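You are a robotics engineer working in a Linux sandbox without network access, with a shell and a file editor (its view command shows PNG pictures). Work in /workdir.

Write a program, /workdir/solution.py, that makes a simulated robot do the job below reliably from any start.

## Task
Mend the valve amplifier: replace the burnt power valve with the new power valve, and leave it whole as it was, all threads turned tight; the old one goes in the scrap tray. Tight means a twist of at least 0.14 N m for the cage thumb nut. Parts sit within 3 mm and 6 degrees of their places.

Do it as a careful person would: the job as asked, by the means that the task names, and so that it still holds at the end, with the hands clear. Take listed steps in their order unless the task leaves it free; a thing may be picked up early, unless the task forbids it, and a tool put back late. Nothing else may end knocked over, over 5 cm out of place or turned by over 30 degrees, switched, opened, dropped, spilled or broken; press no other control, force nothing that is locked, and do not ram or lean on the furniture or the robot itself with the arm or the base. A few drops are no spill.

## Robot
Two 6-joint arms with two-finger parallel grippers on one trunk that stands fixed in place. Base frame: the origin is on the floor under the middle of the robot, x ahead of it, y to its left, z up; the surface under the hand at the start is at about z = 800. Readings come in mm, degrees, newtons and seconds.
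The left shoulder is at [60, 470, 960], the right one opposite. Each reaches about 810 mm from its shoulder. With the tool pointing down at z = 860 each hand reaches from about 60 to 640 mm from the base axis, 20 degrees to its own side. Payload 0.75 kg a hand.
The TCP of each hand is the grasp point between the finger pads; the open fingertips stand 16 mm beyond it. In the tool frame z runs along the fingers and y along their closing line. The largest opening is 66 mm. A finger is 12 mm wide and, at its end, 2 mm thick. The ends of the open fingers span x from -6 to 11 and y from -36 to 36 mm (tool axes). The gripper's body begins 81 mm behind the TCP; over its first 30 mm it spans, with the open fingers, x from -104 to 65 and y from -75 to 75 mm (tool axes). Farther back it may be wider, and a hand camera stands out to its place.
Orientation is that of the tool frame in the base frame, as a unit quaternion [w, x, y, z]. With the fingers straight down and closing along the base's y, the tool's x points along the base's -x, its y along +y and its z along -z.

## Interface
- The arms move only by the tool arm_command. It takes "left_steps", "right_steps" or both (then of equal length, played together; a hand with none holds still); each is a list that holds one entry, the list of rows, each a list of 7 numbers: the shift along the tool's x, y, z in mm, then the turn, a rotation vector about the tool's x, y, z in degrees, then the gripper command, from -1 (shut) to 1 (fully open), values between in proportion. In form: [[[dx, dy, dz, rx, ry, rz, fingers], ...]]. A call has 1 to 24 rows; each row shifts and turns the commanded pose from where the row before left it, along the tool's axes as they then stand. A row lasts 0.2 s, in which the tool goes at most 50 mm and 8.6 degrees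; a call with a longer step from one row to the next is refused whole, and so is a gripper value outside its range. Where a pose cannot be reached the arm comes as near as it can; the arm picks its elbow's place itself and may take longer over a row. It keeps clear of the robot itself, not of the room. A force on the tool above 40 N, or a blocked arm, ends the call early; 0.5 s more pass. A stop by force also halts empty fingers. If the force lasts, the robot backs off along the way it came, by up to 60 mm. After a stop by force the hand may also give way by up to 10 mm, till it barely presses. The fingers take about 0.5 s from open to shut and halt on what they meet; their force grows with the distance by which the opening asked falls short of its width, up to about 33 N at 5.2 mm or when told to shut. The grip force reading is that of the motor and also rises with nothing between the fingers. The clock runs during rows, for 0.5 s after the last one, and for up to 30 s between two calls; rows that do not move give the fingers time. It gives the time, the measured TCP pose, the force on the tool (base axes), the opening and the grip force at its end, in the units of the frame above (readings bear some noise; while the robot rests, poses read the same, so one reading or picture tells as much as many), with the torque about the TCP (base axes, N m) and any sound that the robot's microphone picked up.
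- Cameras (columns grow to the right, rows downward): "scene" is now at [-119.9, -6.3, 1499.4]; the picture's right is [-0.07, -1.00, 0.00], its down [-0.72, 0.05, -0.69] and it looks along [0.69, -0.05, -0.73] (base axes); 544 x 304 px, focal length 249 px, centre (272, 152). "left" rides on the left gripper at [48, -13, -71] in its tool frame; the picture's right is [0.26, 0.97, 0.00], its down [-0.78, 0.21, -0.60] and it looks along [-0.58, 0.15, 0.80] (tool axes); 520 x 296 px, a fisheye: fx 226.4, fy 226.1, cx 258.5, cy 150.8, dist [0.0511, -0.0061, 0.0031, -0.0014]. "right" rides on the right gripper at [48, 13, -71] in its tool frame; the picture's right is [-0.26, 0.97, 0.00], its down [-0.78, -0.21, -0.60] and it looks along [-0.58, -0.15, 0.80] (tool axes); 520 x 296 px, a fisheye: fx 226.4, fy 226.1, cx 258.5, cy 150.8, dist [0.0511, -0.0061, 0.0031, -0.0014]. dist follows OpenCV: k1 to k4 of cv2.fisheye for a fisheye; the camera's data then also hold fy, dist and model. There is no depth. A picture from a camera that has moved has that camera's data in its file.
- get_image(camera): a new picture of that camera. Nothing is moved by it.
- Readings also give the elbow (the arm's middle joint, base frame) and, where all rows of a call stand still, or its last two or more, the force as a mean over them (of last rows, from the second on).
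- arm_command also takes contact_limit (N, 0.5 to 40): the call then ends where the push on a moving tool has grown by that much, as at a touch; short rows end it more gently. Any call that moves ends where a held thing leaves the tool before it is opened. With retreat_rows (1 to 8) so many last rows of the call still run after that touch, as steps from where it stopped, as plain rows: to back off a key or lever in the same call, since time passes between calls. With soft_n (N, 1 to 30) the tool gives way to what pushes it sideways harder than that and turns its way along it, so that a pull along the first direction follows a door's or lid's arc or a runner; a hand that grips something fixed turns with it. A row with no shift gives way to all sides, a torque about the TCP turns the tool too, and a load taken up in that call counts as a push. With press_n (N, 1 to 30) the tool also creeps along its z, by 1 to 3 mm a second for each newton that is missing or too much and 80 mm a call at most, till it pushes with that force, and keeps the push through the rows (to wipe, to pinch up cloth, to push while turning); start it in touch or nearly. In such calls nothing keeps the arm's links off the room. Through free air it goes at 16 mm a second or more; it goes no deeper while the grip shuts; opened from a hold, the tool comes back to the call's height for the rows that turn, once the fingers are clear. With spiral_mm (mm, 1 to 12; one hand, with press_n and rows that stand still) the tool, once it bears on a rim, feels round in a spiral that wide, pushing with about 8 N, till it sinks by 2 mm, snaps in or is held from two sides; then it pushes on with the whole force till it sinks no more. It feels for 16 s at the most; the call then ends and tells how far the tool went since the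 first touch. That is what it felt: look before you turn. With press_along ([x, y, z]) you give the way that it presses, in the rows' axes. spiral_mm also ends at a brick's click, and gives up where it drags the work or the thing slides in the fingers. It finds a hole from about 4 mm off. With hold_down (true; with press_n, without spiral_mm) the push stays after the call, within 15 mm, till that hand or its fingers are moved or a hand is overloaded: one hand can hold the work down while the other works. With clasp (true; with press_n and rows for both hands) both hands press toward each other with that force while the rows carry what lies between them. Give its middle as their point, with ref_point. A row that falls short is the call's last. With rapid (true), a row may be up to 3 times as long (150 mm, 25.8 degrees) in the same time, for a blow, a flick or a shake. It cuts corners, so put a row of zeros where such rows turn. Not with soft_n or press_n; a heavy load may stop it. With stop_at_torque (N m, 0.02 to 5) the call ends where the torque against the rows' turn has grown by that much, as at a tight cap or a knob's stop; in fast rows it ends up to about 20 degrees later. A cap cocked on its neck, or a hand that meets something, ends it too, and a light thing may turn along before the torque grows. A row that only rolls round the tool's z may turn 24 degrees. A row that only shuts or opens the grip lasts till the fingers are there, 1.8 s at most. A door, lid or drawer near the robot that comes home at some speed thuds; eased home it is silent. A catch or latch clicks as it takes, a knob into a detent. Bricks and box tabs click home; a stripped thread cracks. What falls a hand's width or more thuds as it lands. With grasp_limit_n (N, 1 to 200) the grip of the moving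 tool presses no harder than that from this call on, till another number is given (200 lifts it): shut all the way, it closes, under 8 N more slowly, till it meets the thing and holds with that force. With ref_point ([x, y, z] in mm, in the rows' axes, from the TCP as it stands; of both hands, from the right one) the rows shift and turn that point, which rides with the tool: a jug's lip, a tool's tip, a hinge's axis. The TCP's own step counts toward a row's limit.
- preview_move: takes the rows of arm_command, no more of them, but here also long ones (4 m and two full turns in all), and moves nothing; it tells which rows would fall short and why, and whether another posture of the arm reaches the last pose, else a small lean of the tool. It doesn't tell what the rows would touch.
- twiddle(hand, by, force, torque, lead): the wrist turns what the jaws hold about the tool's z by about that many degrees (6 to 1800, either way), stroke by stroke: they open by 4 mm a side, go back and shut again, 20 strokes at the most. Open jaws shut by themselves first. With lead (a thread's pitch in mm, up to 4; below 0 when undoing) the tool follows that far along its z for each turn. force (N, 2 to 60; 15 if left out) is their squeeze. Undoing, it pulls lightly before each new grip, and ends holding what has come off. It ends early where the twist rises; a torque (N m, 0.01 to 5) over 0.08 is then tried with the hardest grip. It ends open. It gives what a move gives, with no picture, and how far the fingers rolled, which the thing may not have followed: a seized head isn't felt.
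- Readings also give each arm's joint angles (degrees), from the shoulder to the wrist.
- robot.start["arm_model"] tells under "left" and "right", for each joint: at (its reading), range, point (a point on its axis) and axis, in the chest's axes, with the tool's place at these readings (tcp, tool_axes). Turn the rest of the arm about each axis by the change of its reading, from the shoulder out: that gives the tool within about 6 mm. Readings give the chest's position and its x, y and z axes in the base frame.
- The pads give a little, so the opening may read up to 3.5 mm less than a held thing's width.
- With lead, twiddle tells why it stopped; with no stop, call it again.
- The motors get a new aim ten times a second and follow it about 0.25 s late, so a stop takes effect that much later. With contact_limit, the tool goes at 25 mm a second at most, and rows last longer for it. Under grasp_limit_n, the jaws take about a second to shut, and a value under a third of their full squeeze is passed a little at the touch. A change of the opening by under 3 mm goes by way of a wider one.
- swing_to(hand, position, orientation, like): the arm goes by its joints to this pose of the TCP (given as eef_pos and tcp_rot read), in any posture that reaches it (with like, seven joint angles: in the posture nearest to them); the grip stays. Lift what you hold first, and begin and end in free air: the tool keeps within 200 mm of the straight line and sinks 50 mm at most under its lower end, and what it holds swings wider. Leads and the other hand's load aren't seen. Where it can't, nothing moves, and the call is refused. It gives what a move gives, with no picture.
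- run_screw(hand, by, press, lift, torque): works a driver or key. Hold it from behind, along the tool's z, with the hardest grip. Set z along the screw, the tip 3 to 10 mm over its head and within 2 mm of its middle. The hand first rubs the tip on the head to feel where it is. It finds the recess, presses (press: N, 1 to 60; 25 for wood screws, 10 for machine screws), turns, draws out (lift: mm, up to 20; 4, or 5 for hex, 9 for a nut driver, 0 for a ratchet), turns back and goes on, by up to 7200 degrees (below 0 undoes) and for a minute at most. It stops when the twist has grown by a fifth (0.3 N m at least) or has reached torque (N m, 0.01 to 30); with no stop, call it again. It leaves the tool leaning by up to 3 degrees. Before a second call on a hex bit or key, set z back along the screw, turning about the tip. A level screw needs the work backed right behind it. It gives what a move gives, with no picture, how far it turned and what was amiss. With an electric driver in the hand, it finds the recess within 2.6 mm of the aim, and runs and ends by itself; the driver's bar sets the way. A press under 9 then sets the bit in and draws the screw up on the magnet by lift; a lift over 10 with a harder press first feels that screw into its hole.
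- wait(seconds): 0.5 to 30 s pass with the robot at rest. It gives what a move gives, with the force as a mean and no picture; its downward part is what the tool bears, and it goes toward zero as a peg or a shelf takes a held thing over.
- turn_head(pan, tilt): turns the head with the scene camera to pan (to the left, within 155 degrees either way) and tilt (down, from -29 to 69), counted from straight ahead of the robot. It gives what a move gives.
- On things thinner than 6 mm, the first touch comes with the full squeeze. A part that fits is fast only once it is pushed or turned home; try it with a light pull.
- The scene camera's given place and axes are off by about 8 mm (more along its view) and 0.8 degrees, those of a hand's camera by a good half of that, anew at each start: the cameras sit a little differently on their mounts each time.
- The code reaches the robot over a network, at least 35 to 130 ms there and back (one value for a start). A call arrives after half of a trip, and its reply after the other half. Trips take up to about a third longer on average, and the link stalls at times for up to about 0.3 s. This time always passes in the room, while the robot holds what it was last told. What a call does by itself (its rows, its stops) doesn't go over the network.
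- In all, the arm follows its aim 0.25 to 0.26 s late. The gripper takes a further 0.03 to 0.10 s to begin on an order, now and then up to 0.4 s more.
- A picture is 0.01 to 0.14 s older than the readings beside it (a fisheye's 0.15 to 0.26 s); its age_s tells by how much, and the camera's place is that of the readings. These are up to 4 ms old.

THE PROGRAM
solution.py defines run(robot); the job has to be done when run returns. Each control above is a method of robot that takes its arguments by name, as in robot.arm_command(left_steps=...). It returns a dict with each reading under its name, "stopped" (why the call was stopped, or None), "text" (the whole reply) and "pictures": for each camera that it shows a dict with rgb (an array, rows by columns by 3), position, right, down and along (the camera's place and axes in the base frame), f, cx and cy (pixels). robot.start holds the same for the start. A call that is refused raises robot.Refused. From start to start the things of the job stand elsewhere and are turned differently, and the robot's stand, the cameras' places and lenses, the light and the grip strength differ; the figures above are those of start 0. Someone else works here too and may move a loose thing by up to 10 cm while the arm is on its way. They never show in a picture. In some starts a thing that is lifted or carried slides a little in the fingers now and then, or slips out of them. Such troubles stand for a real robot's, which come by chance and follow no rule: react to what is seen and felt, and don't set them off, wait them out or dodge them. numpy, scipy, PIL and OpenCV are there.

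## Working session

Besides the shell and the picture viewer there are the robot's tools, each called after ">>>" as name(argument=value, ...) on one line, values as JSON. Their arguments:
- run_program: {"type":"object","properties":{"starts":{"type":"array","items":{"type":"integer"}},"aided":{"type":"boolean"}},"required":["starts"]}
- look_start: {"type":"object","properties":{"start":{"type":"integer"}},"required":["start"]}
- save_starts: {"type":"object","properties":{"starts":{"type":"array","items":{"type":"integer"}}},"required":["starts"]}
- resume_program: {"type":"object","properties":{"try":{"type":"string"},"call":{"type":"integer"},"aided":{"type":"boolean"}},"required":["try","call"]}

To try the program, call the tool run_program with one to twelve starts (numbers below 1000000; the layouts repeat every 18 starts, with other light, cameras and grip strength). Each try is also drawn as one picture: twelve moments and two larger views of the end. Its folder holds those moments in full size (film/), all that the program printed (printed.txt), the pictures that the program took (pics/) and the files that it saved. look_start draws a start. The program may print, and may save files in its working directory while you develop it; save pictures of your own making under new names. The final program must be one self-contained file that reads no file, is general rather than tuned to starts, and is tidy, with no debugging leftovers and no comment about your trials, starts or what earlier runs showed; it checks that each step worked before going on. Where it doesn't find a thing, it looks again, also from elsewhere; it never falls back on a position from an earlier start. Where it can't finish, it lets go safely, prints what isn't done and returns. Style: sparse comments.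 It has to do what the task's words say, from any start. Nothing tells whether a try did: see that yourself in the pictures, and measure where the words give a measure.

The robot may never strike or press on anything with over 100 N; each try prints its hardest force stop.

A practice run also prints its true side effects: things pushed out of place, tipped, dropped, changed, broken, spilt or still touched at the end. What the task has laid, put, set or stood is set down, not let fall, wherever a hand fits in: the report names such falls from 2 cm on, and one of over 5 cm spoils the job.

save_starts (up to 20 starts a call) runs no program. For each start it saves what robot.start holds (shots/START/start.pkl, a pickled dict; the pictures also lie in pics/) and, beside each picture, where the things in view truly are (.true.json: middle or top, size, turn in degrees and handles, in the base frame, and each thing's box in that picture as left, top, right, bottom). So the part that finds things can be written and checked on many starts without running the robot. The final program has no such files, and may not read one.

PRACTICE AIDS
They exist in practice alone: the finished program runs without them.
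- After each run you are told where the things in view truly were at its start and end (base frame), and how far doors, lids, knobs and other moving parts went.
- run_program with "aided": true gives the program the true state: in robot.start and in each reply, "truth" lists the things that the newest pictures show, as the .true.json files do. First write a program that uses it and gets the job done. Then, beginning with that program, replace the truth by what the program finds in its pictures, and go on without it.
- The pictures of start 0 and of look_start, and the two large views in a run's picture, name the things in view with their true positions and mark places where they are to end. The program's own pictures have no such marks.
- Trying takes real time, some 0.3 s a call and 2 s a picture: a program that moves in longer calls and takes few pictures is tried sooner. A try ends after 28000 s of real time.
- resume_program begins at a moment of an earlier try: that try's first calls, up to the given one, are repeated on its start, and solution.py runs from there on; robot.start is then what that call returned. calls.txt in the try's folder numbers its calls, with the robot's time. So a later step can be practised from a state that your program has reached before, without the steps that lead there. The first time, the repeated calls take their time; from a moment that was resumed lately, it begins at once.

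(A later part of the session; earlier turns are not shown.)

```bash
cd /workdir && ls && wc -l src/*.py && cat build.sh && cat src/a_base.py src/b_cam.py
```

```text
__pycache__
ampfit.py
ampfit2.py
amptest.py
boardtest.py
build.sh
bundle.py
bundle0.py
bundle2.py
bundle3.py
bundle4.py
cagefit.py
dbg.py
dettest.py
dev.py
fingerfit.py
fingerfit2.py
kin.py
lag.py
lag2.py
mont.py
motion.py
old
pics
plantest.py
replay.py
runs
shapefit.py
shapefit2.py
shots
solution.py
src
start0
t.py
tmp
tr2.py
tr3.py
trueread.py
up.py
   131 src/a_base.py
    52 src/b_cam.py
   275 src/c_fit.py
   135 src/d_things.py
   169 src/e_arm.py
   229 src/f_bench.py
   134 src/g_hands.py
   242 src/h_job.py
    40 src/x_arm0.py
    20 src/x_common.py
    26 src/x_exp1.py
    12 src/x_exp10.py
    26 src/x_exp11.py
    33 src/x_exp12.py
    53 src/x_exp2.py
    29 src/x_exp3.py
    36 src/x_exp4.py
    26 src/x_exp5.py
    45 src/x_exp6.py
    43 src/x_exp7.py
    29 src/x_exp8.py
    12 src/x_exp9.py
   117 src/x_log.py
    30 src/x_old_things.py
    13 src/x_peck.py
    27 src/x_survey.py
    24 src/x_survey2.py
  2008 total
#!/bin/sh
# usage: build.sh parts...
cd /workdir/src; cat a_base.py b_cam.py c_fit.py d_things.py e_arm.py $(for p in "$@"; do echo $p.py; done) > ../solution.py; cd ..; python3 -m py_compile solution.py
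import copy
import itertools
from collections import namedtuple
from functools import partial

import cv2
import numpy as np
from scipy import ndimage
from scipy.linalg import block_diag
from scipy.spatial import ConvexHull
from scipy.spatial.transform import Rotation

SIDES = ("left", "right")
DOWN = np.diag([-1.0, 1.0, -1.0])
EX, EY, EZ = np.eye(3)


def unit(v):
    return np.asarray(v, float) / np.linalg.norm(v)


def rot(axis, degrees):
    return Rotation.from_rotvec(unit(axis) * np.radians(degrees)).as_matrix()


def exp(w):
    return cv2.Rodrigues(np.asarray(w, float))[0]


def log(R):
    return Rotation.from_matrix(R).as_rotvec()


def angle(R):
    return np.degrees(np.linalg.norm(log(R)))


def pose(p=(0, 0, 0), R=None):
    T = np.eye(4)
    T[:3, 3] = p
    if R is not None:
        T[:3, :3] = R
    return T


def spin(degrees, axis=EZ):
    return pose(R=rot(axis, degrees))


def raised(T, mm):
    return pose(EZ * mm) @ T


def backed(T, mm):
    return T @ pose(EZ * -mm)


def inv(T):
    return pose(-T[:3, :3].T @ T[:3, 3], T[:3, :3].T)


def apply(T, points):
    return np.asarray(points, float) @ T[:3, :3].T + T[:3, 3]


def blend(A, B, t):
    return pose(A[:3, 3] + t * (B[:3, 3] - A[:3, 3]), A[:3, :3] @ exp(t * log(A[:3, :3].T @ B[:3, :3])))


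def wrap(a):
    return (np.asarray(a) + 180.0) % 360.0 - 180.0


class Kinematics:
    """A yaw joint, two pitch joints and a ball wrist; angles in degrees."""

    UPPER, OFFSET, FORE, TOOL = 300.0, 60.0, 300.0, 199.7

    def __init__(self, model, chest):
        used = [0, 1, 3, 4, 5, 6]
        self.shoulder = np.array(model["point"][1]) + chest
        self.sign = np.sign(model["axis"][0][2])
        self.low, self.high = np.array(model["range"])[used].T

    def frames(self, q):
        s = self.sign
        R1 = exp(EZ * np.radians(s * q[0]))
        R2 = R1 @ exp(EY * np.radians(q[1]))
        R3 = R2 @ exp(EY * np.radians(q[2]))
        R4 = R3 @ exp(EZ * np.radians(s * q[3]))
        R5 = R4 @ exp(EY * np.radians(q[4]))
        R6 = R5 @ exp(EZ * np.radians(s * q[5]))
        elbow = self.shoulder + R2 @ [self.OFFSET, 0, self.UPPER]
        wrist = elbow + R3[:, 2] * self.FORE
        points = np.array([self.shoulder, self.shoulder, elbow, wrist, wrist, wrist])
        axes = np.array([s * EZ, R1[:, 1], R1[:, 1], s * R3[:, 2], R4[:, 1], s * R5[:, 2]])
        return pose(wrist + R6[:, 2] * self.TOOL, R6), points, axes

    def forward(self, q):
        return self.frames(q)[0]

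    def jacobian(self, q):
        T, points, axes = self.frames(q)
        return np.vstack([np.cross(axes, T[:3, 3] - points).T, axes.T])

    def inverse(self, T, near=None):
        """The joint angles for T, in the wrist posture of near; None if out of reach."""
        s = self.sign
        w = T[:3, 3] - T[:3, 2] * self.TOOL - self.shoulder
        upper, d = np.hypot(self.UPPER, self.OFFSET), np.linalg.norm(w)
        c = (d * d - upper ** 2 - self.FORE ** 2) / (2 * upper * self.FORE)
        if abs(c) >= 1:
            return None
        bend, skew = np.arccos(c), np.arctan2(self.OFFSET, self.UPPER)
        yaw = np.arctan2(w[1], w[0])
        pitch = np.arctan2(np.hypot(w[0], w[1]), w[2]) - np.arctan2(self.FORE * np.sin(bend), upper + self.FORE * c) - skew
        M = (exp(EZ * yaw) @ exp(EY * (pitch + bend + skew))).T @ T[:3, :3]
        a, b, c = np.degrees([np.arctan2(M[1, 2], M[0, 2]), np.arccos(np.clip(M[2, 2], -1, 1)), np.arctan2(M[2, 1], -M[2, 0])])
        first = np.degrees([s * yaw, pitch, bend + skew])
        q, flipped = np.r_[first, s * a, b, s * c], np.r_[first, wrap(s * a + 180), -b, wrap(s * c + 180)]
        if near is None:
            return q
        for option in (q, flipped):
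            option[3:] = near[3:] + wrap(option[3:] - near[3:])
        return min((q, flipped), key=lambda option: np.abs(option - near)[3:].sum())

    def margin(self, q):
        """Degrees left to the nearest joint limit or stretched posture."""
        if q is None:
            return -99.0
        return min((q - self.low).min(), (self.high - q).min(), q[2] - 24, abs(q[4]) - 8)


class View:
    """A picture with its lens; T is the camera's pose (x right, y down, z along)."""

    def __init__(self, picture):
        self.rgb = picture["rgb"].astype(np.float32)
        self.f = np.array([picture["f"], picture.get("fy", picture["f"])])
        self.c = np.array([picture["cx"], picture["cy"]])
        self.dist = np.array(picture["dist"]) if picture.get("model") == "fisheye" else None
        axes = np.array([picture["right"], picture["down"], picture["along"]]).T
        self.T = pose(picture["position"], Rotation.from_matrix(axes).as_matrix())
        self.size = np.array(self.rgb.shape[1::-1])
        self.smooth = cv2.GaussianBlur(self.rgb, (0, 0), 0.7)
        self.light = cv2.GaussianBlur((self.rgb / 255) ** 2.2, (0, 0), 0.6)
        self.tone = tones(self.smooth)
        wood = wood_tone(self.rgb)
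        self.cast = np.float32((4.9, 0, 0) if wood is None else wood - (0, 0.3, -0.4))

    def shows(self, pixels):
        inside = ((pixels > 2) & (pixels < self.size - 3)).all(-1)
        return inside if self.dist is None else inside & (((pixels - self.c) ** 2).sum(-1) < (1.1 * self.f[0]) ** 2)

    def bend(self, theta):
        t = theta * theta
        k = self.dist
        return theta * (1 + t * (k[0] + t * (k[1] + t * (k[2] + t * k[3]))))

    def lens(self, P):
        if self.dist is None:
            return P[..., :2] / np.maximum(P[..., 2:], 1e-6) * self.f + self.c
        r = np.hypot(P[..., 0], P[..., 1]) + 1e-9
        theta = np.arctan2(r, P[..., 2])
        scale = (self.bend(np.minimum(theta, 1.4)) + np.maximum(theta - 1.4, 0)) / r
        return P[..., :2] * scale[..., None] * self.f + self.c

    def project(self, points):
        return self.lens(apply(inv(self.T), points))

    def rays(self, pixels):
        m = (np.asarray(pixels, float) - self.c) / self.f
        r = np.linalg.norm(m, axis=-1, keepdims=True) + 1e-9
        if self.dist is None:
            theta = np.arctan(r)
        else:
            grid = np.linspace(0, 1.45, 400)
            theta = np.interp(r, self.bend(grid), grid)
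        return np.concatenate([m / r * np.sin(theta), np.cos(theta)], -1) @ self.T[:3, :3].T

    def on_plane(self, pixels, z):
        d = self.rays(pixels)
        return self.T[:3, 3] + d * ((z - self.T[2, 3]) / np.minimum(d[..., 2:], -1e-3))
```

```bash
cd /workdir && cat src/c_fit.py
```

```text
# Surface colours as bounds on (log brightness, log red/green, log blue/green), with bare wood at (0, 0.3, -0.4).
COLOURS = {
    "blue": ((-1.5, -1.2, 0.02), (0.3, -0.14, 0.7)),
    "cream": ((-0.9, -0.08, -0.36), (1.0, 0.16, 0.0)),
    "wood": ((-0.9, 0.17, -0.62), (0.6, 0.5, -0.22)),
    "dark": ((-4.0, -0.1, -0.28), (-0.55, 0.22, 0.3)),
    "grey": ((-2.0, -0.1, -0.3), (1.0, 0.19, 0.2)),
    "brass": ((-1.1, 0.08, -1.5), (0.7, 0.5, -0.55)),
    "red": ((-2.2, 0.62, -0.52), (0.2, 2.0, 0.3)),
    "maroon": ((-2.2, 0.48, -0.4), (-0.5, 0.9, 0.1)),
    "smoke": ((-3.0, 0.1, -0.4), (-0.7, 0.36, 0.1)),
    "white": ((-0.1, -0.05, -0.2), (1.0, 0.14, 0.2)),
}
NAMES = list(COLOURS)
SOFTNESS = np.array([0.2, 0.07, 0.07], np.float32)


def tones(rgb):
    l = np.log(rgb + 12.0)
    return np.stack([l[..., 1], l[..., 0] - l[..., 1], l[..., 2] - l[..., 1]], -1)


def likeness(tone, low, high):
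    excess = np.maximum(np.maximum(low - tone, tone - high), 0) / SOFTNESS
    return np.exp(-0.5 * (excess ** 2).sum(-1))


def wood_tone(rgb):
    """The tone of the bench, which fills most of any picture taken downward."""
    t = tones(cv2.blur(rgb, (3, 3))[::2, ::2]).reshape(-1, 3)
    t = t[(t[:, 0] > 4.1) & (t[:, 0] < 5.45) & (t[:, 1] - t[:, 2] > 0.38) & (t[:, 1] < 0.6) & (t[:, 2] > -0.85)]
    return np.median(t, 0) if len(t) > 300 else None


class Solid:
    """The convex hull of some points, grown by a radius."""

    def __init__(self, points, colour, radius=0.0, weight=1.0):
        self.points, self.colour, self.radius, self.weight = np.array(points, float), colour, radius, weight
        planes = ConvexHull(self.points).equations
        self.planes = planes[np.unique(planes.round(4), axis=0, return_index=True)[1]]

    def at(self, T):
        other = copy.copy(self)
        other.points, other.planes = apply(T, self.points), self.planes @ inv(T)
        return other

    def hit(self, eye, rays):
        gap = self.planes[:, :3] @ eye + self.planes[:, 3] - 0.6 * self.radius
        slope = rays @ self.planes[:, :3].T
        t = -gap / np.where(slope == 0, 1e-12, slope)
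        near, far = np.where(slope < 0, t, 0).max(1), np.where(slope >= 0, t, np.inf).min(1)
        return np.where(near < far, near, np.inf)

    def outline(self, eye, step):
        """Points of the silhouette, about step radians apart, and their outward normals."""
        d = self.points - eye
        face = self.planes[np.argmax(self.planes[:, :3] @ eye + self.planes[:, 3]), :3]
        depth = -d @ face
        if depth.min() < 0.5:
            return np.zeros((0, 3)), np.zeros((0, 3))
        across = np.linalg.svd(face[None])[2][1:]
        a = d[ConvexHull(d @ across.T / depth[:, None]).vertices]
        b = np.roll(a, -1, 0)
        normals = np.cross(a, b)
        arcs = np.arctan2(np.linalg.norm(normals, axis=1), (a * b).sum(1))
        normals /= np.linalg.norm(normals, axis=1, keepdims=True) + 1e-12
        normals *= -np.sign((normals @ d.mean(0)).sum())
        ends = np.cumsum(arcs)
        s = np.arange(step / 2, ends[-1], step)
        k = np.searchsorted(ends, s)
        before, after = s - ends[k] + arcs[k], ends[k] - s
        wa, wb = np.sin(after) / np.linalg.norm(a[k], axis=1), np.sin(before) / np.linalg.norm(b[k], axis=1)
        P = (a[k] * wa[:, None] + b[k] * wb[:, None]) / (wa + wb)[:, None]
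        sharp = (normals * np.roll(normals, 1, 0)).sum(1) < 0.8
        keep = ~(sharp[k] & (before < 0.007)) & ~(np.roll(sharp, -1)[k] & (after < 0.007))
        return (eye + P + self.radius * normals[k])[keep], normals[k][keep]


def box(x, y, z, colour=None, radius=0.0, weight=1.0):
    spans = [(a + radius, b - radius) for a, b in (x, y, z)]
    return Solid(list(itertools.product(*spans)), colour, radius, weight)


def ring(r, z, x=0.0, y=0.0, n=24):
    a = np.arange(n) * 2 * np.pi / n
    return np.c_[x + r * np.cos(a), y + r * np.sin(a), np.full(n, float(z))]


def drum(r, z, colour=None, x=0.0, y=0.0, weight=1.0, n=24):
    return Solid(np.vstack([ring(r, h, x, y, n) for h in z]), colour, 0.0, weight)


def dome(r, z, colour, weight=1.0):
    rings = [ring(r * np.cos(t), z[1] - r + r * np.sin(t), n=16) for t in (0, 0.4, 0.8, 1.15, 1.45)]
    return Solid(np.vstack([ring(r, z[0], n=16)] + rings), colour, 0.0, weight)


def shell(solids, step):
    """Points all over the solids' surfaces."""
    points = [s.points for s in solids]
    for s in solids:
        for corners in s.points[ConvexHull(s.points).simplices]:
            n = int(np.ptp(corners, axis=0).max() / step * 1.5) + 1
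            points.append(np.array([(i, j, n - i - j) for i in range(n + 1) for j in range(n + 1 - i)]) @ corners / n)
    points = np.vstack(points)
    first = np.unique((points / step).round(), axis=0, return_index=True)[1]
    return points[np.union1d(first, np.arange(sum(len(s.points) for s in solids)))]


def placed(solids, T):
    return [s.at(T) for s in solids]


def sample(image, pixels):
    flat = pixels.reshape(len(pixels), -1, 2).astype(np.float32)
    return cv2.remap(image, flat, None, cv2.INTER_LINEAR, borderMode=cv2.BORDER_REPLICATE).reshape(pixels.shape[:-1] + image.shape[2:])


Edges = namedtuple("Edges", "points normals inner outer weight owner")


def visible_edges(view, solids, others, spacing=4.0):
    """Silhouette points of the solids that nothing hides, with the colours on their two sides."""
    eye, pixel = view.T[:3, 3], 1 / view.f[0]
    found = [s.outline(eye, spacing * pixel) if s.weight else (np.zeros((0, 3)),) * 2 for s in solids]
    P, N = (np.vstack(part) for part in zip(*found))
    owner = np.repeat(np.arange(len(solids)), [len(p) for p, _ in found])
    keep = view.shows(view.project(P))
    P, N, owner = P[keep], N[keep], owner[keep]
    distance = np.linalg.norm(P - eye, axis=1)
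    rays = (P - eye) / distance[:, None]
    everything, index = solids + others, np.arange(len(P))
    probes = np.vstack([rays - 2 * pixel * N, rays + 2.5 * pixel * N])
    depth = np.array([s.hit(eye, probes) for s in everything]).reshape(len(everything), 2, len(P))
    depth[owner, 0, index] = np.minimum(depth[owner, 0, index], distance) - 0.3
    depth[owner, 1, index] = np.inf
    colours = np.array([NAMES.index(s.colour) if s.colour else -1 for s in everything])
    behind = depth[:, 1].min(0)
    inner, outer = colours[owner], np.where(np.isfinite(behind), colours[depth[:, 1].argmin(0)], -1)
    keep = (depth[:, 0].argmin(0) == owner) & (behind > distance - 6) & (inner != outer)
    weight = np.array([s.weight for s in solids])[owner]
    return Edges(*(a[keep] for a in (P, N, inner, outer, weight, owner)))


def profiles_3d(view, edges, steps):
    reach = np.linalg.norm(edges.points - view.T[:3, 3], axis=1) / view.f[0]
    return edges.points[:, None] + edges.normals[:, None] * (reach[:, None] * steps)[..., None]


def fits_colours(edges, inside, outside):
    low, high = (np.array([c[i] for c in COLOURS.values()], np.float32)[:, None] for i in (0, 1))
    own, spilt = (likeness(tone, low[edges.inner], high[edges.inner]) for tone in (inside, outside))
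    behind, through = (likeness(tone, low[edges.outer], high[edges.outer]) for tone in (outside, inside))
    score = own * (1 - 0.85 * spilt) * np.where(edges.outer[:, None] < 0, 0.7, np.maximum(behind, 0.25))
    # Against the mat an edge shows even in deep shade.
    return np.maximum(score, 0.6 * (edges.outer[:, None] == NAMES.index("blue")) * behind * (1 - through))


def find_edges(view, edges, span):
    """How many pixels outward each edge really lies, and how well it shows."""
    steps = np.arange(-span - 2.5, span + 2.6, 0.5)
    pixels = view.project(profiles_3d(view, edges, steps))
    colour = sample(view.smooth, pixels)
    tone = tones(colour) - view.cast
    change = np.linalg.norm(colour[:, 6:-4] - colour[:, 4:-6], axis=2)
    level = colour[:, 5:-5].sum(2) / 3 + 25
    peak = np.zeros(change.shape, bool)
    peak[:, 1:-1] = (change[:, 1:-1] >= change[:, :-2]) & (change[:, 1:-1] > change[:, 2:])
    quality = peak * fits_colours(edges, tone[:, :-10], tone[:, 10:]) * np.clip(change / level / 0.12, 0, 1) ** 2
    quality *= view.shows(pixels[:, 5:-5])
    k = np.argmax(quality * np.sqrt(change) * np.exp(-0.5 * (steps[5:-5] / span) ** 2), 1)
    i = np.arange(len(k))
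    light = sample(view.light, pixels[i[:, None], k[:, None] + np.arange(11)])
    rise = np.diff(light, axis=1)
    slope = np.maximum((rise * rise[:, 3:7].sum(1, keepdims=True)).sum(2), 0) + 1e-12
    slope = np.maximum(slope - 0.5 * slope.max(1, keepdims=True), 0)
    return steps[5:-5][k] + slope @ np.arange(-2.25, 2.3, 0.5) / slope.sum(1), quality[i, k]


def twist(x, pivot):
    R = exp(x[3:])
    return pose(pivot + x[:3] - R @ pivot, R)


def edge_rows(view, edges, pivot):
    scale = view.f[0] / np.linalg.norm(edges.points - view.T[:3, 3], axis=1)
    return np.c_[edges.normals, np.cross(edges.points - pivot, edges.normals)] * scale[:, None]


def spread(mm, degrees, R=np.eye(3)):
    """A covariance of small moves, given along the axes R."""
    B = np.kron(np.eye(2), R) * np.r_[np.broadcast_to(mm, 3), np.radians(np.broadcast_to(degrees, 3))]
    return B @ B.T


def move_about(D, pivot):
    return np.r_[apply(D, pivot) - pivot, log(D[:3, :3])]


Fit = namedtuple("Fit", "T share count total cov")


def fit(scenes, solids, T0, pivot, prior, spans=(8, 5, 3, 2.5), start=None):
    """Moves the solids from the pose T0 onto their edges in the scenes, each a view with the other solids in it."""
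    stiffness = np.linalg.inv(prior)
    x = np.zeros(6) if start is None else move_about(start @ inv(T0), pivot)
    for span in spans:
        body = placed(solids, twist(x, pivot) @ T0)
        rows = []
        for view, others in scenes:
            edges = visible_edges(view, body, others)
            if len(edges.points):
                rows.append(np.c_[edge_rows(view, edges, pivot + x[:3]), np.array(find_edges(view, edges, span)).T, edges.weight])
        if not rows:
            return Fit(T0, 0.0, 0, 0, prior)
        rows = np.vstack(rows)
        # Close up, a pixel is finer than the shapes are known.
        grain = np.maximum(0.6 * np.linalg.norm(rows[:, :3], axis=1), 1)
        J, offset, quality, weight = rows[:, :6] / grain[:, None], rows[:, 6] / grain, rows[:, 7], rows[:, 8]
        step = np.zeros(6)
        for width in np.geomspace(span, max(0.5, span / 6), 6):
            w = weight * quality / (1 + ((offset - J @ step) / width) ** 2) ** 2 / max(1.0, span / 3) ** 2
            H = J.T @ (J * w[:, None]) + stiffness
            step = np.linalg.solve(H, J.T @ (w * offset) - stiffness @ x)
        x = np.r_[x[:3] + step[:3], log(exp(step[3:]) @ exp(x[3:]))]
    good = (np.abs(offset - J @ step) < 1.0) & (quality > 0.2)
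    return Fit(twist(x, pivot) @ T0, np.average(good, weights=weight), int(good.sum()), len(good), np.linalg.inv(H))


def best_move(view, solids, others, moves, pivot, gap=2.5, spacing=8.0):
    """Of many small moves about the pivot, the one that best lays the solids' edges on their colours."""
    edges = visible_edges(view, solids, others, spacing)
    if len(edges.points) < 6:
        return np.eye(4), 0.0
    scores = []
    for chunk in np.array_split(moves, len(moves) // 1000 + 1):
        turn = view.T[:3, :3].T @ Rotation.from_rotvec(chunk[:, 3:]).as_matrix()
        shift = apply(inv(view.T), pivot + chunk[:, :3])
        points = profiles_3d(view, edges, np.array([-gap, gap])) - pivot
        inside, outside = (view.lens(np.einsum("kij,nj->nki", turn, points[:, s]) + shift) for s in (0, 1))
        score = fits_colours(edges, *(sample(view.tone, p) - view.cast for p in (inside, outside)))
        scores.append(edges.weight @ (score * view.shows(inside)) / (edges.weight.sum() + 2))
    scores = np.concatenate(scores)
    return twist(moves[scores.argmax()], pivot), scores.max()


def resemblance(view, solids, others):
    """How well the picture's colours fill the solids, and how little the first one's colour spills round it."""
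    corners, eye = view.project(np.vstack([s.points for s in solids])), view.T[:3, 3]
    low, high = corners.min(0), corners.max(0)
    rim = 0.15 * np.ptp(view.project(solids[0].points), axis=0).max() + 2
    pixels = np.stack(np.meshgrid(*np.linspace(low - rim, high + rim, 48).T), -1).reshape(-1, 2)
    rays, tone = view.rays(pixels), sample(view.tone, pixels[:, None])[:, 0] - view.cast
    depth = np.array([s.hit(eye, rays) for s in solids])
    owner = np.where(np.isfinite(depth.min(0)), depth.argmin(0), -1)
    clear = view.shows(pixels)
    for other in others:
        front = other.hit(eye, rays)
        clear &= ~np.where(owner < 0, np.isfinite(front) & (other.colour == solids[0].colour), front < depth.min(0) - 8)
    fill = [likeness(tone, *np.float32(COLOURS[s.colour])) for s in solids]
    own = clear & (owner == 0)
    spilt = fill[0][clear & (owner < 0)].sum()
    score = fill[0][own].sum() / (own.sum() + spilt + 0.3 * (~clear & (owner == 0)).sum() + 1)
    rest = [fill[k][clear & (owner == k)] for k in range(1, len(solids))]
    return score * (sum(part.sum() for part in rest) + 4) / (sum(map(len, rest)) + 8) if rest else score ** 2


def lattice(spans, steps, R=np.eye(3)):
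    """Moves on a grid: three shifts in mm and three turns in degrees, along the axes R."""
    axes = [np.arange(-(a // b), a // b + 1) * b if a else [0.0] for a, b in zip(spans, steps)]
    grid = np.array(list(itertools.product(*axes)), float)
    return np.c_[grid[:, :3] @ R.T, np.radians(grid[:, 3:]) @ R.T]
```

```bash
cd /workdir && cat src/d_things.py src/e_arm.py
```

```text
# Sizes in mm. The bench's frame has its origin on the floor under the cage, and its y along the row of valves.
BENCH, BOARD, DECK, FOOT, SEAT = 800.0, 808.3, 852.7, 856.7, 855.5
STUDS, SOCKETS = (-88.0, 88.0), (-27.0, 27.0)
TIP, PAD = 16.4, 3.3
TIGHT = 0.24
SEARCH = [(x, y, BOARD) for x, y in ((-10, -220), (160, -180), (-90, -60), (-80, 90), (0, 200), (170, 0), (170, 160), (30, -380))]
OFFSETS = [(0, 0), (0, 0), (1.5, 0), (-1.5, 0), (0, 1.5), (0, -1.5), (2, 2), (-2, -2), (2, -2), (-2, 2)]

GROUND = [box((-105, 115), (-270, 270), (BENCH, BOARD), "wood", weight=0),
          box((-130, 500), (-700, 700), (BENCH - 20, BENCH), weight=0)]
MAT = box((-70.3, 105.3), (-125.2, 125.2), (BOARD, BOARD + 0.5), "blue")
HOLDER = box((38, 82), (-182, -138), (BOARD, 825), "wood", weight=0)
# The leaflet, the punch, and the odds and ends behind the board.
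KEEP_OUT = [box((-95, 105), (288, 620), (BENCH, 1068)), box((135, 310), (-365, -295), (BENCH, 895)),
            box((145, 500), (-30, 400), (BENCH, 830)), box((230, 500), (-130, 400), (BENCH, 852))]
CHASSIS = [box((-45.9, 86), (-104.7, 104.7), (812.7, DECK), "cream", 2.7), box((-46.7, -45.7), (-99.9, 99.9), (814.7, 848), "dark"),
           box((46, 82.2), (3.9, 52.2), (DECK, 898.9), "dark", 6.8), box((46, 82.2), (-52.2, -3.9), (DECK, 898.9), "dark", 6.8)]
FITTINGS = [drum(17, (850, SEAT + 11.3), "cream", 0, y, n=12) for y in SOCKETS] + [drum(2, (850, 862), None, 0, y, n=4) for y in STUDS]


def fingers(opening):
    solids = []
    for s in (-1, 1):
        def side(points):
            return (np.array(points, float) + (0, opening / 2, 0)) * (1, s, 1)
        blade = [(x, y, TIP) for x in (-1.6, 8.2) for y in (0, 1.6)] + [(x, y, -53.1) for x in (-26.4, 22.7) for y in (6.8, 29.7)]
        knuckle = np.vstack([ring(9.7, y, 17.6, -49.8, 32) for y in (6.8, 25.5)])[:, [0, 2, 1]]
        slide = [(x, y, z) for x, z in ((25.3, -80), (25.3, -53), (-24, -44), (-24, -80)) for y in (5.8, 27.5)]
        solids += [Solid(side(blade), "dark"), Solid(side(knuckle), "dark", weight=0.5), Solid(side(slide), "dark", weight=0)]
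    return solids


JAWS = shell(fingers(20)[::3] + fingers(20)[2::3], 8)
PALM = shell([box((-40, 35), (-75, 75), (-140, -81)), box((-104, -30), (-26, 26), (-135, -81)),
              box((30, 66), (-25, 25), (-111, -66)), drum(35, (-200, -140), n=8)], 14)

# solids: what shows, the most telling first. hulls: the room that it takes. rests: how it can lie on a flat surface.
# turns: the turns about its z that leave it the same. grips: poses of the tool on it, each with a cost.
# width, opening and force: of the fingers that take it. rise: how far it must go up to come free.
Shape = namedtuple("Shape", "solids hulls rests turns grips width opening force rise", defaults=[[], 0, 0, 0, 0])


def grip_at(z, lean, roll=0, depth=0):
    """The tool leaning over a thing's axis, with the camera lowered for a positive lean."""
    return pose(EZ * z, rot(EZ, roll) @ rot(EY, -lean) @ DOWN) @ pose((-PAD, 0, -depth))


def frames():
    bars = []
    for z, s in itertools.product(((0, 6), (88.1, 93.9)), (-1, 1)):
        bars += [box(sorted((s * 26, s * 23)), (-52, 52), z, "dark"), box((-26, 26), sorted((s * 52, s * 49)), z, "dark")]
    return bars


AMPLIFIER = Shape(CHASSIS, CHASSIS + FITTINGS, [pose(EZ * -BOARD)], [0])
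FEET = [box((-11, 11), y, (0, 3.9), "dark") for y in ((-100, -51), (51, 100))]
CAGE = Shape(frames() + FEET, [box((-25.8, 25.8), (-51.8, 51.8), (0, 93.9), "dark")] + FEET, [pose()], [0],
             [(grip_at(84, lean, roll), abs(lean + 8) / 30) for lean in (-30, -15, 0, 15, 30) for roll in (-90, 90)], 51.1, 66, 200, 95)
NUT = Shape([drum(10.7, (4.1, 14.2), "brass")], [drum(11, (0, 14.2), "brass", n=12)], [pose()], range(0, 360, 15),
            [(pose(EZ * 21.6, DOWN), 0)], 20.6, 33, 200, 25)
VALVE = Shape([drum(14.8, (11.6, 29.4), "red"), drum(3.4, (0.5, 11.6), "dark", n=12), drum(11.3, (34.5, 35), "grey", weight=0.5),
               drum(7, (35, 62), "grey", weight=0.2, n=12), dome(12.6, (62, 79.5), "grey", 0.2)],
              [drum(15, (11, 30), n=12), drum(13.4, (30, 79), n=8), drum(3.6, (0, 11), n=6)],
              [pose(), pose((0, 0, 14.3), rot(EY, 92)) @ pose((0, 0, -39.5))], np.arange(0, 360, 7.5),
              [(grip_at(z, lean, depth=depth), abs(lean - 45) / 60 + abs(z - 50) / 25 + (depth - 6) / 12)
               for z in (42, 50, 60) for depth in (6, 11) for lean in range(-140, 141, 10)], 25.9, 35, 20, 35)
BURNT = VALVE._replace(solids=[drum(14.8, (11.6, 29.4), "maroon"), VALVE.solids[1], drum(12.8, (29.4, 65.7), "smoke", weight=0.3),
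                               dome(13.6, (65.7, 80.2), "grey", 0.5)])
TRAY = Shape([box((-60, 60), (-45, 45), (0, 25), "red", 3)],
             [box((-60, 60), (-45, 45), (0, 4), "red")] + [box(x, (-45, 45), (0, 25), "red") for x in ((-60, -55), (55, 60))] +
             [box((-60, 60), y, (0, 25), "red") for y in ((-45, -40), (40, 45))], [pose()], [0, 180])
WHOLE = [MAT] + CHASSIS + placed(CAGE.hulls, pose(EZ * DECK)) + [s.at(pose((0, y, FOOT))) for y in STUDS for s in NUT.solids]


def find_board(view):
    """Where the board with the whole amplifier stands before the robot, or None."""
    moves, trials = lattice((50, 50, 0, 0, 0, 10), (10, 10, 1, 1, 1, 5)), []
    for x, y, yaw in itertools.product(range(300, 601, 100), range(-300, 301, 100), (-25, 0, 25)):
        T = pose((x, y, 0), rot(EZ, yaw))
        move, score = best_move(view, placed(WHOLE, T), [], moves, T[:3, 3], 2.0, 5.0)
        trials.append((score, move @ T))
    found = [fit([(view, [])], WHOLE, T, apply(T, EZ * DECK), spread((8, 8, 1), (0.3, 0.3, 5)), (4, 3, 2.5))
             for _, T in sorted(trials, key=lambda trial: -trial[0])[:5]]
    best = max(found, key=lambda f: f.count)
    return best.T if best.count > 30 and best.share > 0.45 else None


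def sightings(view, shape, others, level):
    """Where the shape may rest in a view, best first, starting from the patches of its main colour."""
    key, eye = shape.solids[0], view.T[:3, 3]
    centre, size = key.points.mean(0), np.ptp(key.points, axis=0).max() + 2 * key.radius
    mask = likeness(view.tone - view.cast, *np.float32(COLOURS[key.colour])) > 0.5
    pixels = np.argwhere(mask)[:, ::-1]
    rays = view.rays(pixels)
    for solid in others:
        if solid.colour == key.colour:
            mask[tuple(pixels[np.isfinite(solid.hit(eye, rays))].T[::-1])] = False
    _, _, stats, middles = cv2.connectedComponentsWithStats(mask.astype(np.uint8))
    found = []
    for area, pixel in zip(stats[1:, 4], middles[1:]):
        trials = []
        for rest in shape.rests:
            rest = pose(-apply(rest, centre) * (1, 1, 0)) @ rest
            height = apply(rest, centre)[2]
            point = next(p for z in (DECK, BOARD, BENCH) if level(p := view.on_plane(pixel, z + height)) >= z)
            grain = np.linalg.norm(point - eye) / view.f[0]
            if not 0.06 < area * (grain / size) ** 2 < 1.6 or area < 12 or grain > 4.5:
                continue
            upright = len(shape.turns) > 2 and abs(rest[2, 2]) > 0.99
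            step = max(2 * grain, size / 20)
            moves = lattice((0.3 * size, 0.3 * size, 0, 0, 0, 0 if upright else 7), (step, step, 1, 1, 1, 7))
            for yaw in [0] if upright else range(0, 360 // min(len(shape.turns), 2) if size > 50 else 360, 20):
                T = pose(point - EZ * height, rot(EZ, yaw)) @ rest
                move, score = best_move(view, placed(shape.solids, T), others, moves, point, 2.5, max(3, size / grain / 12))
                trials.append((score, move @ T))
        for score, T in sorted(trials, key=lambda trial: -trial[0])[:4]:
            if score > 0.15:
                T = refine([(view, others)], shape, T).T
                found.append((resemblance(view, placed(shape.solids, T), others), T))
    return sorted(found, key=lambda sighting: -sighting[0])


def refine(scenes, shape, T, mm=4.0):
    """Fits a resting thing. Only a lying one can be out of level."""
    lying = abs(T[2, 2]) < 0.7
    if lying:
        prior = spread((mm, mm, 3), (5, 5, 8))
        axis = np.r_[0, 0, 0, T[:3, 2]]
        flat = np.eye(6) - 0.99 * np.outer(axis, axis)
        prior = flat @ prior @ flat
    else:
        prior = spread((mm, mm, 0.1), (0.03, 0.03, 0.03 if len(shape.turns) > 2 else 1.5 * mm))
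    return fit(scenes, shape.solids, T, apply(T, shape.solids[0].points.mean(0)), prior, (6, 4, 3, 2.5))


class Trouble(Exception):
    """Something went wrong that is worth another try."""


class Lost(Exception):
    """The job can't be finished."""


def quaternion(R):
    return [float(v) for v in np.roll(Rotation.from_matrix(R).as_quat(), 1)]


def apart(A, B):
    return np.linalg.norm(A[:3, 3] - B[:3, 3]), angle(A[:3, :3].T @ B[:3, :3])


class Arm:
    """Moves one hand in the bench's frame, once it has learnt from its camera where the hand truly is."""

    # The doubt about what has to be learnt: the joints' zeros, the arm's stand and the camera's mount.
    DOUBT = block_diag(np.diag(np.square([1, 0.5, 0.5, 3.5, 2, 3])), spread((15, 15, 3), (0.2, 0.2, 2)), spread(5, 0.5))

    def __init__(self, robot, side):
        self.robot, self.side = robot, side
        self.kin = Kinematics(robot.start["arm_model"][side], np.array(robot.start["chest position"]))
        self.read(robot.start)
        self.nominal_mount = inv(self.kin.forward(self.q)) @ View(robot.start["pictures"][side]).T
        self.nominal_stand = np.eye(4)
        self.errors, self.cov = np.zeros(18), self.DOUBT
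        self.sag = np.array([0, 0.2, 0.2, 0, 0, 0])
        self.command, self.jaws = self.kin.forward(self.q), 1.0
        self.home = self.kin.inverse(pose((215, np.sign(self.kin.shoulder[1]) * 370, 1120), DOWN))

    def read(self, reply):
        get = lambda name: np.array(reply[f"{self.side}_{name}"])
        T = pose(get("eef_pos"), Rotation.from_quat(np.roll(get("tcp_rot"), -1)).as_matrix())
        # The pose and the joint angles are both rounded; together they tell more than either.
        q, weights = get("joint angles")[[0, 1, 3, 4, 5, 6]], np.repeat([1 / 0.3, 1 / np.radians(0.06)], 3)
        J, F = self.kin.jacobian(q) * np.radians(0.03) * weights[:, None], self.kin.forward(q)
        self.q = q + 0.03 * np.linalg.solve(J.T @ J + np.eye(6), J.T @ (weights * move_about(T @ inv(F), F[:3, 3])))
        self.force, self.torque, self.opening = get("wrist_force"), get("torque"), float(get("opening"))
        self.reply = reply

    def stand(self, errors):
        return twist(errors[6:12], EZ * DECK) @ self.nominal_stand

    def mount(self, errors):
        return twist(errors[12:], self.nominal_mount[:3, 3]) @ self.nominal_mount

    def place(self, q, errors=None):
        errors = self.errors if errors is None else errors
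        return self.stand(errors) @ self.kin.forward(q + errors[:6])

    @property
    def tool(self):
        return self.place(self.q)

    @property
    def out(self):
        return np.abs(self.q - self.home)[:3].max() > 5

    def joints(self, T, near=None):
        zero = self.errors[:6]
        q = self.kin.inverse(inv(self.stand(self.errors)) @ T, None if near is None else near + zero)
        return None if q is None else q - zero

    def aim(self, point, distance, R):
        """The pose of the tool, turned by R, whose camera has the point straight ahead."""
        return pose(point - R @ (self.nominal_mount[:3, 3] + distance * self.nominal_mount[:3, 2]), R)

    def swing(self, q):
        """Goes by the joints, after which the commanded pose is known exactly."""
        T = self.kin.forward(q)
        self.read(self.robot.swing_to(hand=self.side, position=T[:3, 3].tolist(), orientation=quaternion(T[:3, :3]),
                                      like=np.insert(q, 2, 0.0).tolist()))
        self.command = T

    def settle(self):
        self.read(self.robot.wait(seconds=0.5))
        if self.command is None:
            self.swing(self.q - self.sag)

    def send(self, commands, jaws=None, **options):
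        """Plays commanded poses as rows."""
        rows, at = [], self.command
        for T, grip in zip(commands, jaws or [self.jaws] * len(commands)):
            mm, degrees = apart(at, T)
            roll = mm < 1e-3 and at[:3, 2] @ T[:3, 2] > 1 - 1e-10
            count = max(1, int(np.ceil(max(mm / 48, degrees / (23 if roll else 8.3)))))
            for P in [blend(at, T, (i + 1) / count) for i in range(count)]:
                D = inv(at) @ P
                rows.append((np.r_[D[:3, 3], np.degrees(log(D[:3, :3])), grip].round(4).tolist(), P))
                at = P
        for k in range(0, len(rows), 24):
            part = rows[k:k + 24]
            self.read(self.robot.arm_command(**{self.side + "_steps": [[row for row, _ in part]]}, **options))
            self.command, self.jaws = part[-1][1], part[-1][0][6]
            if self.reply["stopped"] or "out of reach" in self.reply["text"]:
                self.command = None
                raise Trouble(f"the {self.side} hand was stopped: {self.reply['stopped'] or 'out of reach'}")

    def follow(self, path, free=True):
        """Follows joint angles. A joint rests at its command plus its sag, less its friction, which grows with the load."""
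        friction = (0.17, 0.25, 0.3, 0.14, 0.2, 0.2) + np.abs(self.sag) * (0, 0.55, 0.3, 0, 0, 0)
        way, last, commands = np.zeros(6), self.q, []
        for q in path:
            way, last = np.clip(way + (q - last) / 0.06, -1, 1), q
            commands.append(self.kin.forward(q - self.sag + way * friction))
        self.send(commands + commands[-1:] + ([commands[-1], self.kin.forward(last - self.sag)] if free else []))
        if free:
            self.sag = self.sag + 0.6 * np.clip(self.q - last, -1.5, 1.5) * np.abs(way)

    def line(self, goal, step=25.0):
        start, q, path = self.tool, self.q, []
        mm, degrees = apart(start, goal)
        count = max(1, int(np.ceil(max(mm / step, degrees / 6))))
        for t in np.r_[0.3, 1:count, count - 0.3, count] / count if count > 1 else (0.3, 0.7, 1):
            q = self.joints(blend(start, goal, t), q)
            if self.kin.margin(q) < min(0, self.kin.margin(self.q) - 1):
                raise Trouble(f"the {self.side} arm can't reach there")
            path.append(q)
        return path

    def move(self, goal, step=25.0, within=None):
        """Goes straight through free air, and on request corrects until it is within so many mm to the sides."""
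        self.follow(self.line(goal, step))
        for _ in range(10 if within else 0):
            if max(np.linalg.norm((self.tool - goal)[:3, 3] * (1, 1, 0.45)), apart(self.tool, goal)[1]) < within:
                break
            self.follow(self.line(goal)[-1:])

    def grip(self, opening, **options):
        self.send([self.command] * 2, [float(np.clip(opening / 33 - 1, -1, 1))] * 2, **options)

    def lean_on(self, goal, step=4.0):
        """Heads for a goal that may lie a little beyond a touch."""
        self.follow(self.line(goal, step), free=False)

    def picture(self):
        view = View(self.robot.get_image(camera=self.side)["pictures"][self.side])
        view.q, view.T, view.hand = self.q, self.tool @ self.mount(self.errors), placed(fingers(self.opening), self.tool)
        return view

    def learn(self, camera, view, solids, others, moves, least):
        """A Kalman update of the errors, where camera(errors) is the view's pose in the frame of the solids."""
        C = view.T = camera(self.errors)
        eye, J = C[:3, 3], np.zeros((6, 18))
        for i in range(18):
            J[:, i] = move_about(camera(self.errors + 1e-4 * np.eye(18)[i]) @ inv(C), eye) / 1e-4
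        S = J @ self.cov @ J.T + spread(0.1, 0.03)
        start = best_move(view, solids, others, lattice(*moves, C[:3, :3]), eye, 3.5)[0] if moves else None
        found = fit([(view, others)], solids, np.eye(4), eye, S, (8, 8, 5, 3, 2.5) if moves else (4, 3, 2.5), start)
        if found.count < least or found.share < 0.55:
            return False
        K = self.cov @ J.T @ np.linalg.inv(S)
        self.errors = self.errors - K @ move_about(found.T, eye)
        self.cov = self.cov - K @ (S - found.cov) @ K.T
        return True

    def learn_fingers(self, view):
        """The open fingers show where the camera sits on the hand."""
        return self.learn(self.mount, view, fingers(self.opening), [], ((10.5, 10.5, 15, 0, 0, 0), (1.5, 1.5, 3, 1, 1, 1)), 80)

    def learn_amplifier(self, view, degrees=0):
        camera = lambda errors: self.place(view.q, errors) @ self.mount(errors)
        moves = degrees and ((0, 0, 0, degrees, degrees, 0.7 * degrees), (1, 1, 1, 0.9, 0.9, 2))
        return self.learn(camera, view, WHOLE, GROUND + placed(fingers(self.opening), self.place(view.q)), moves, 120)
```

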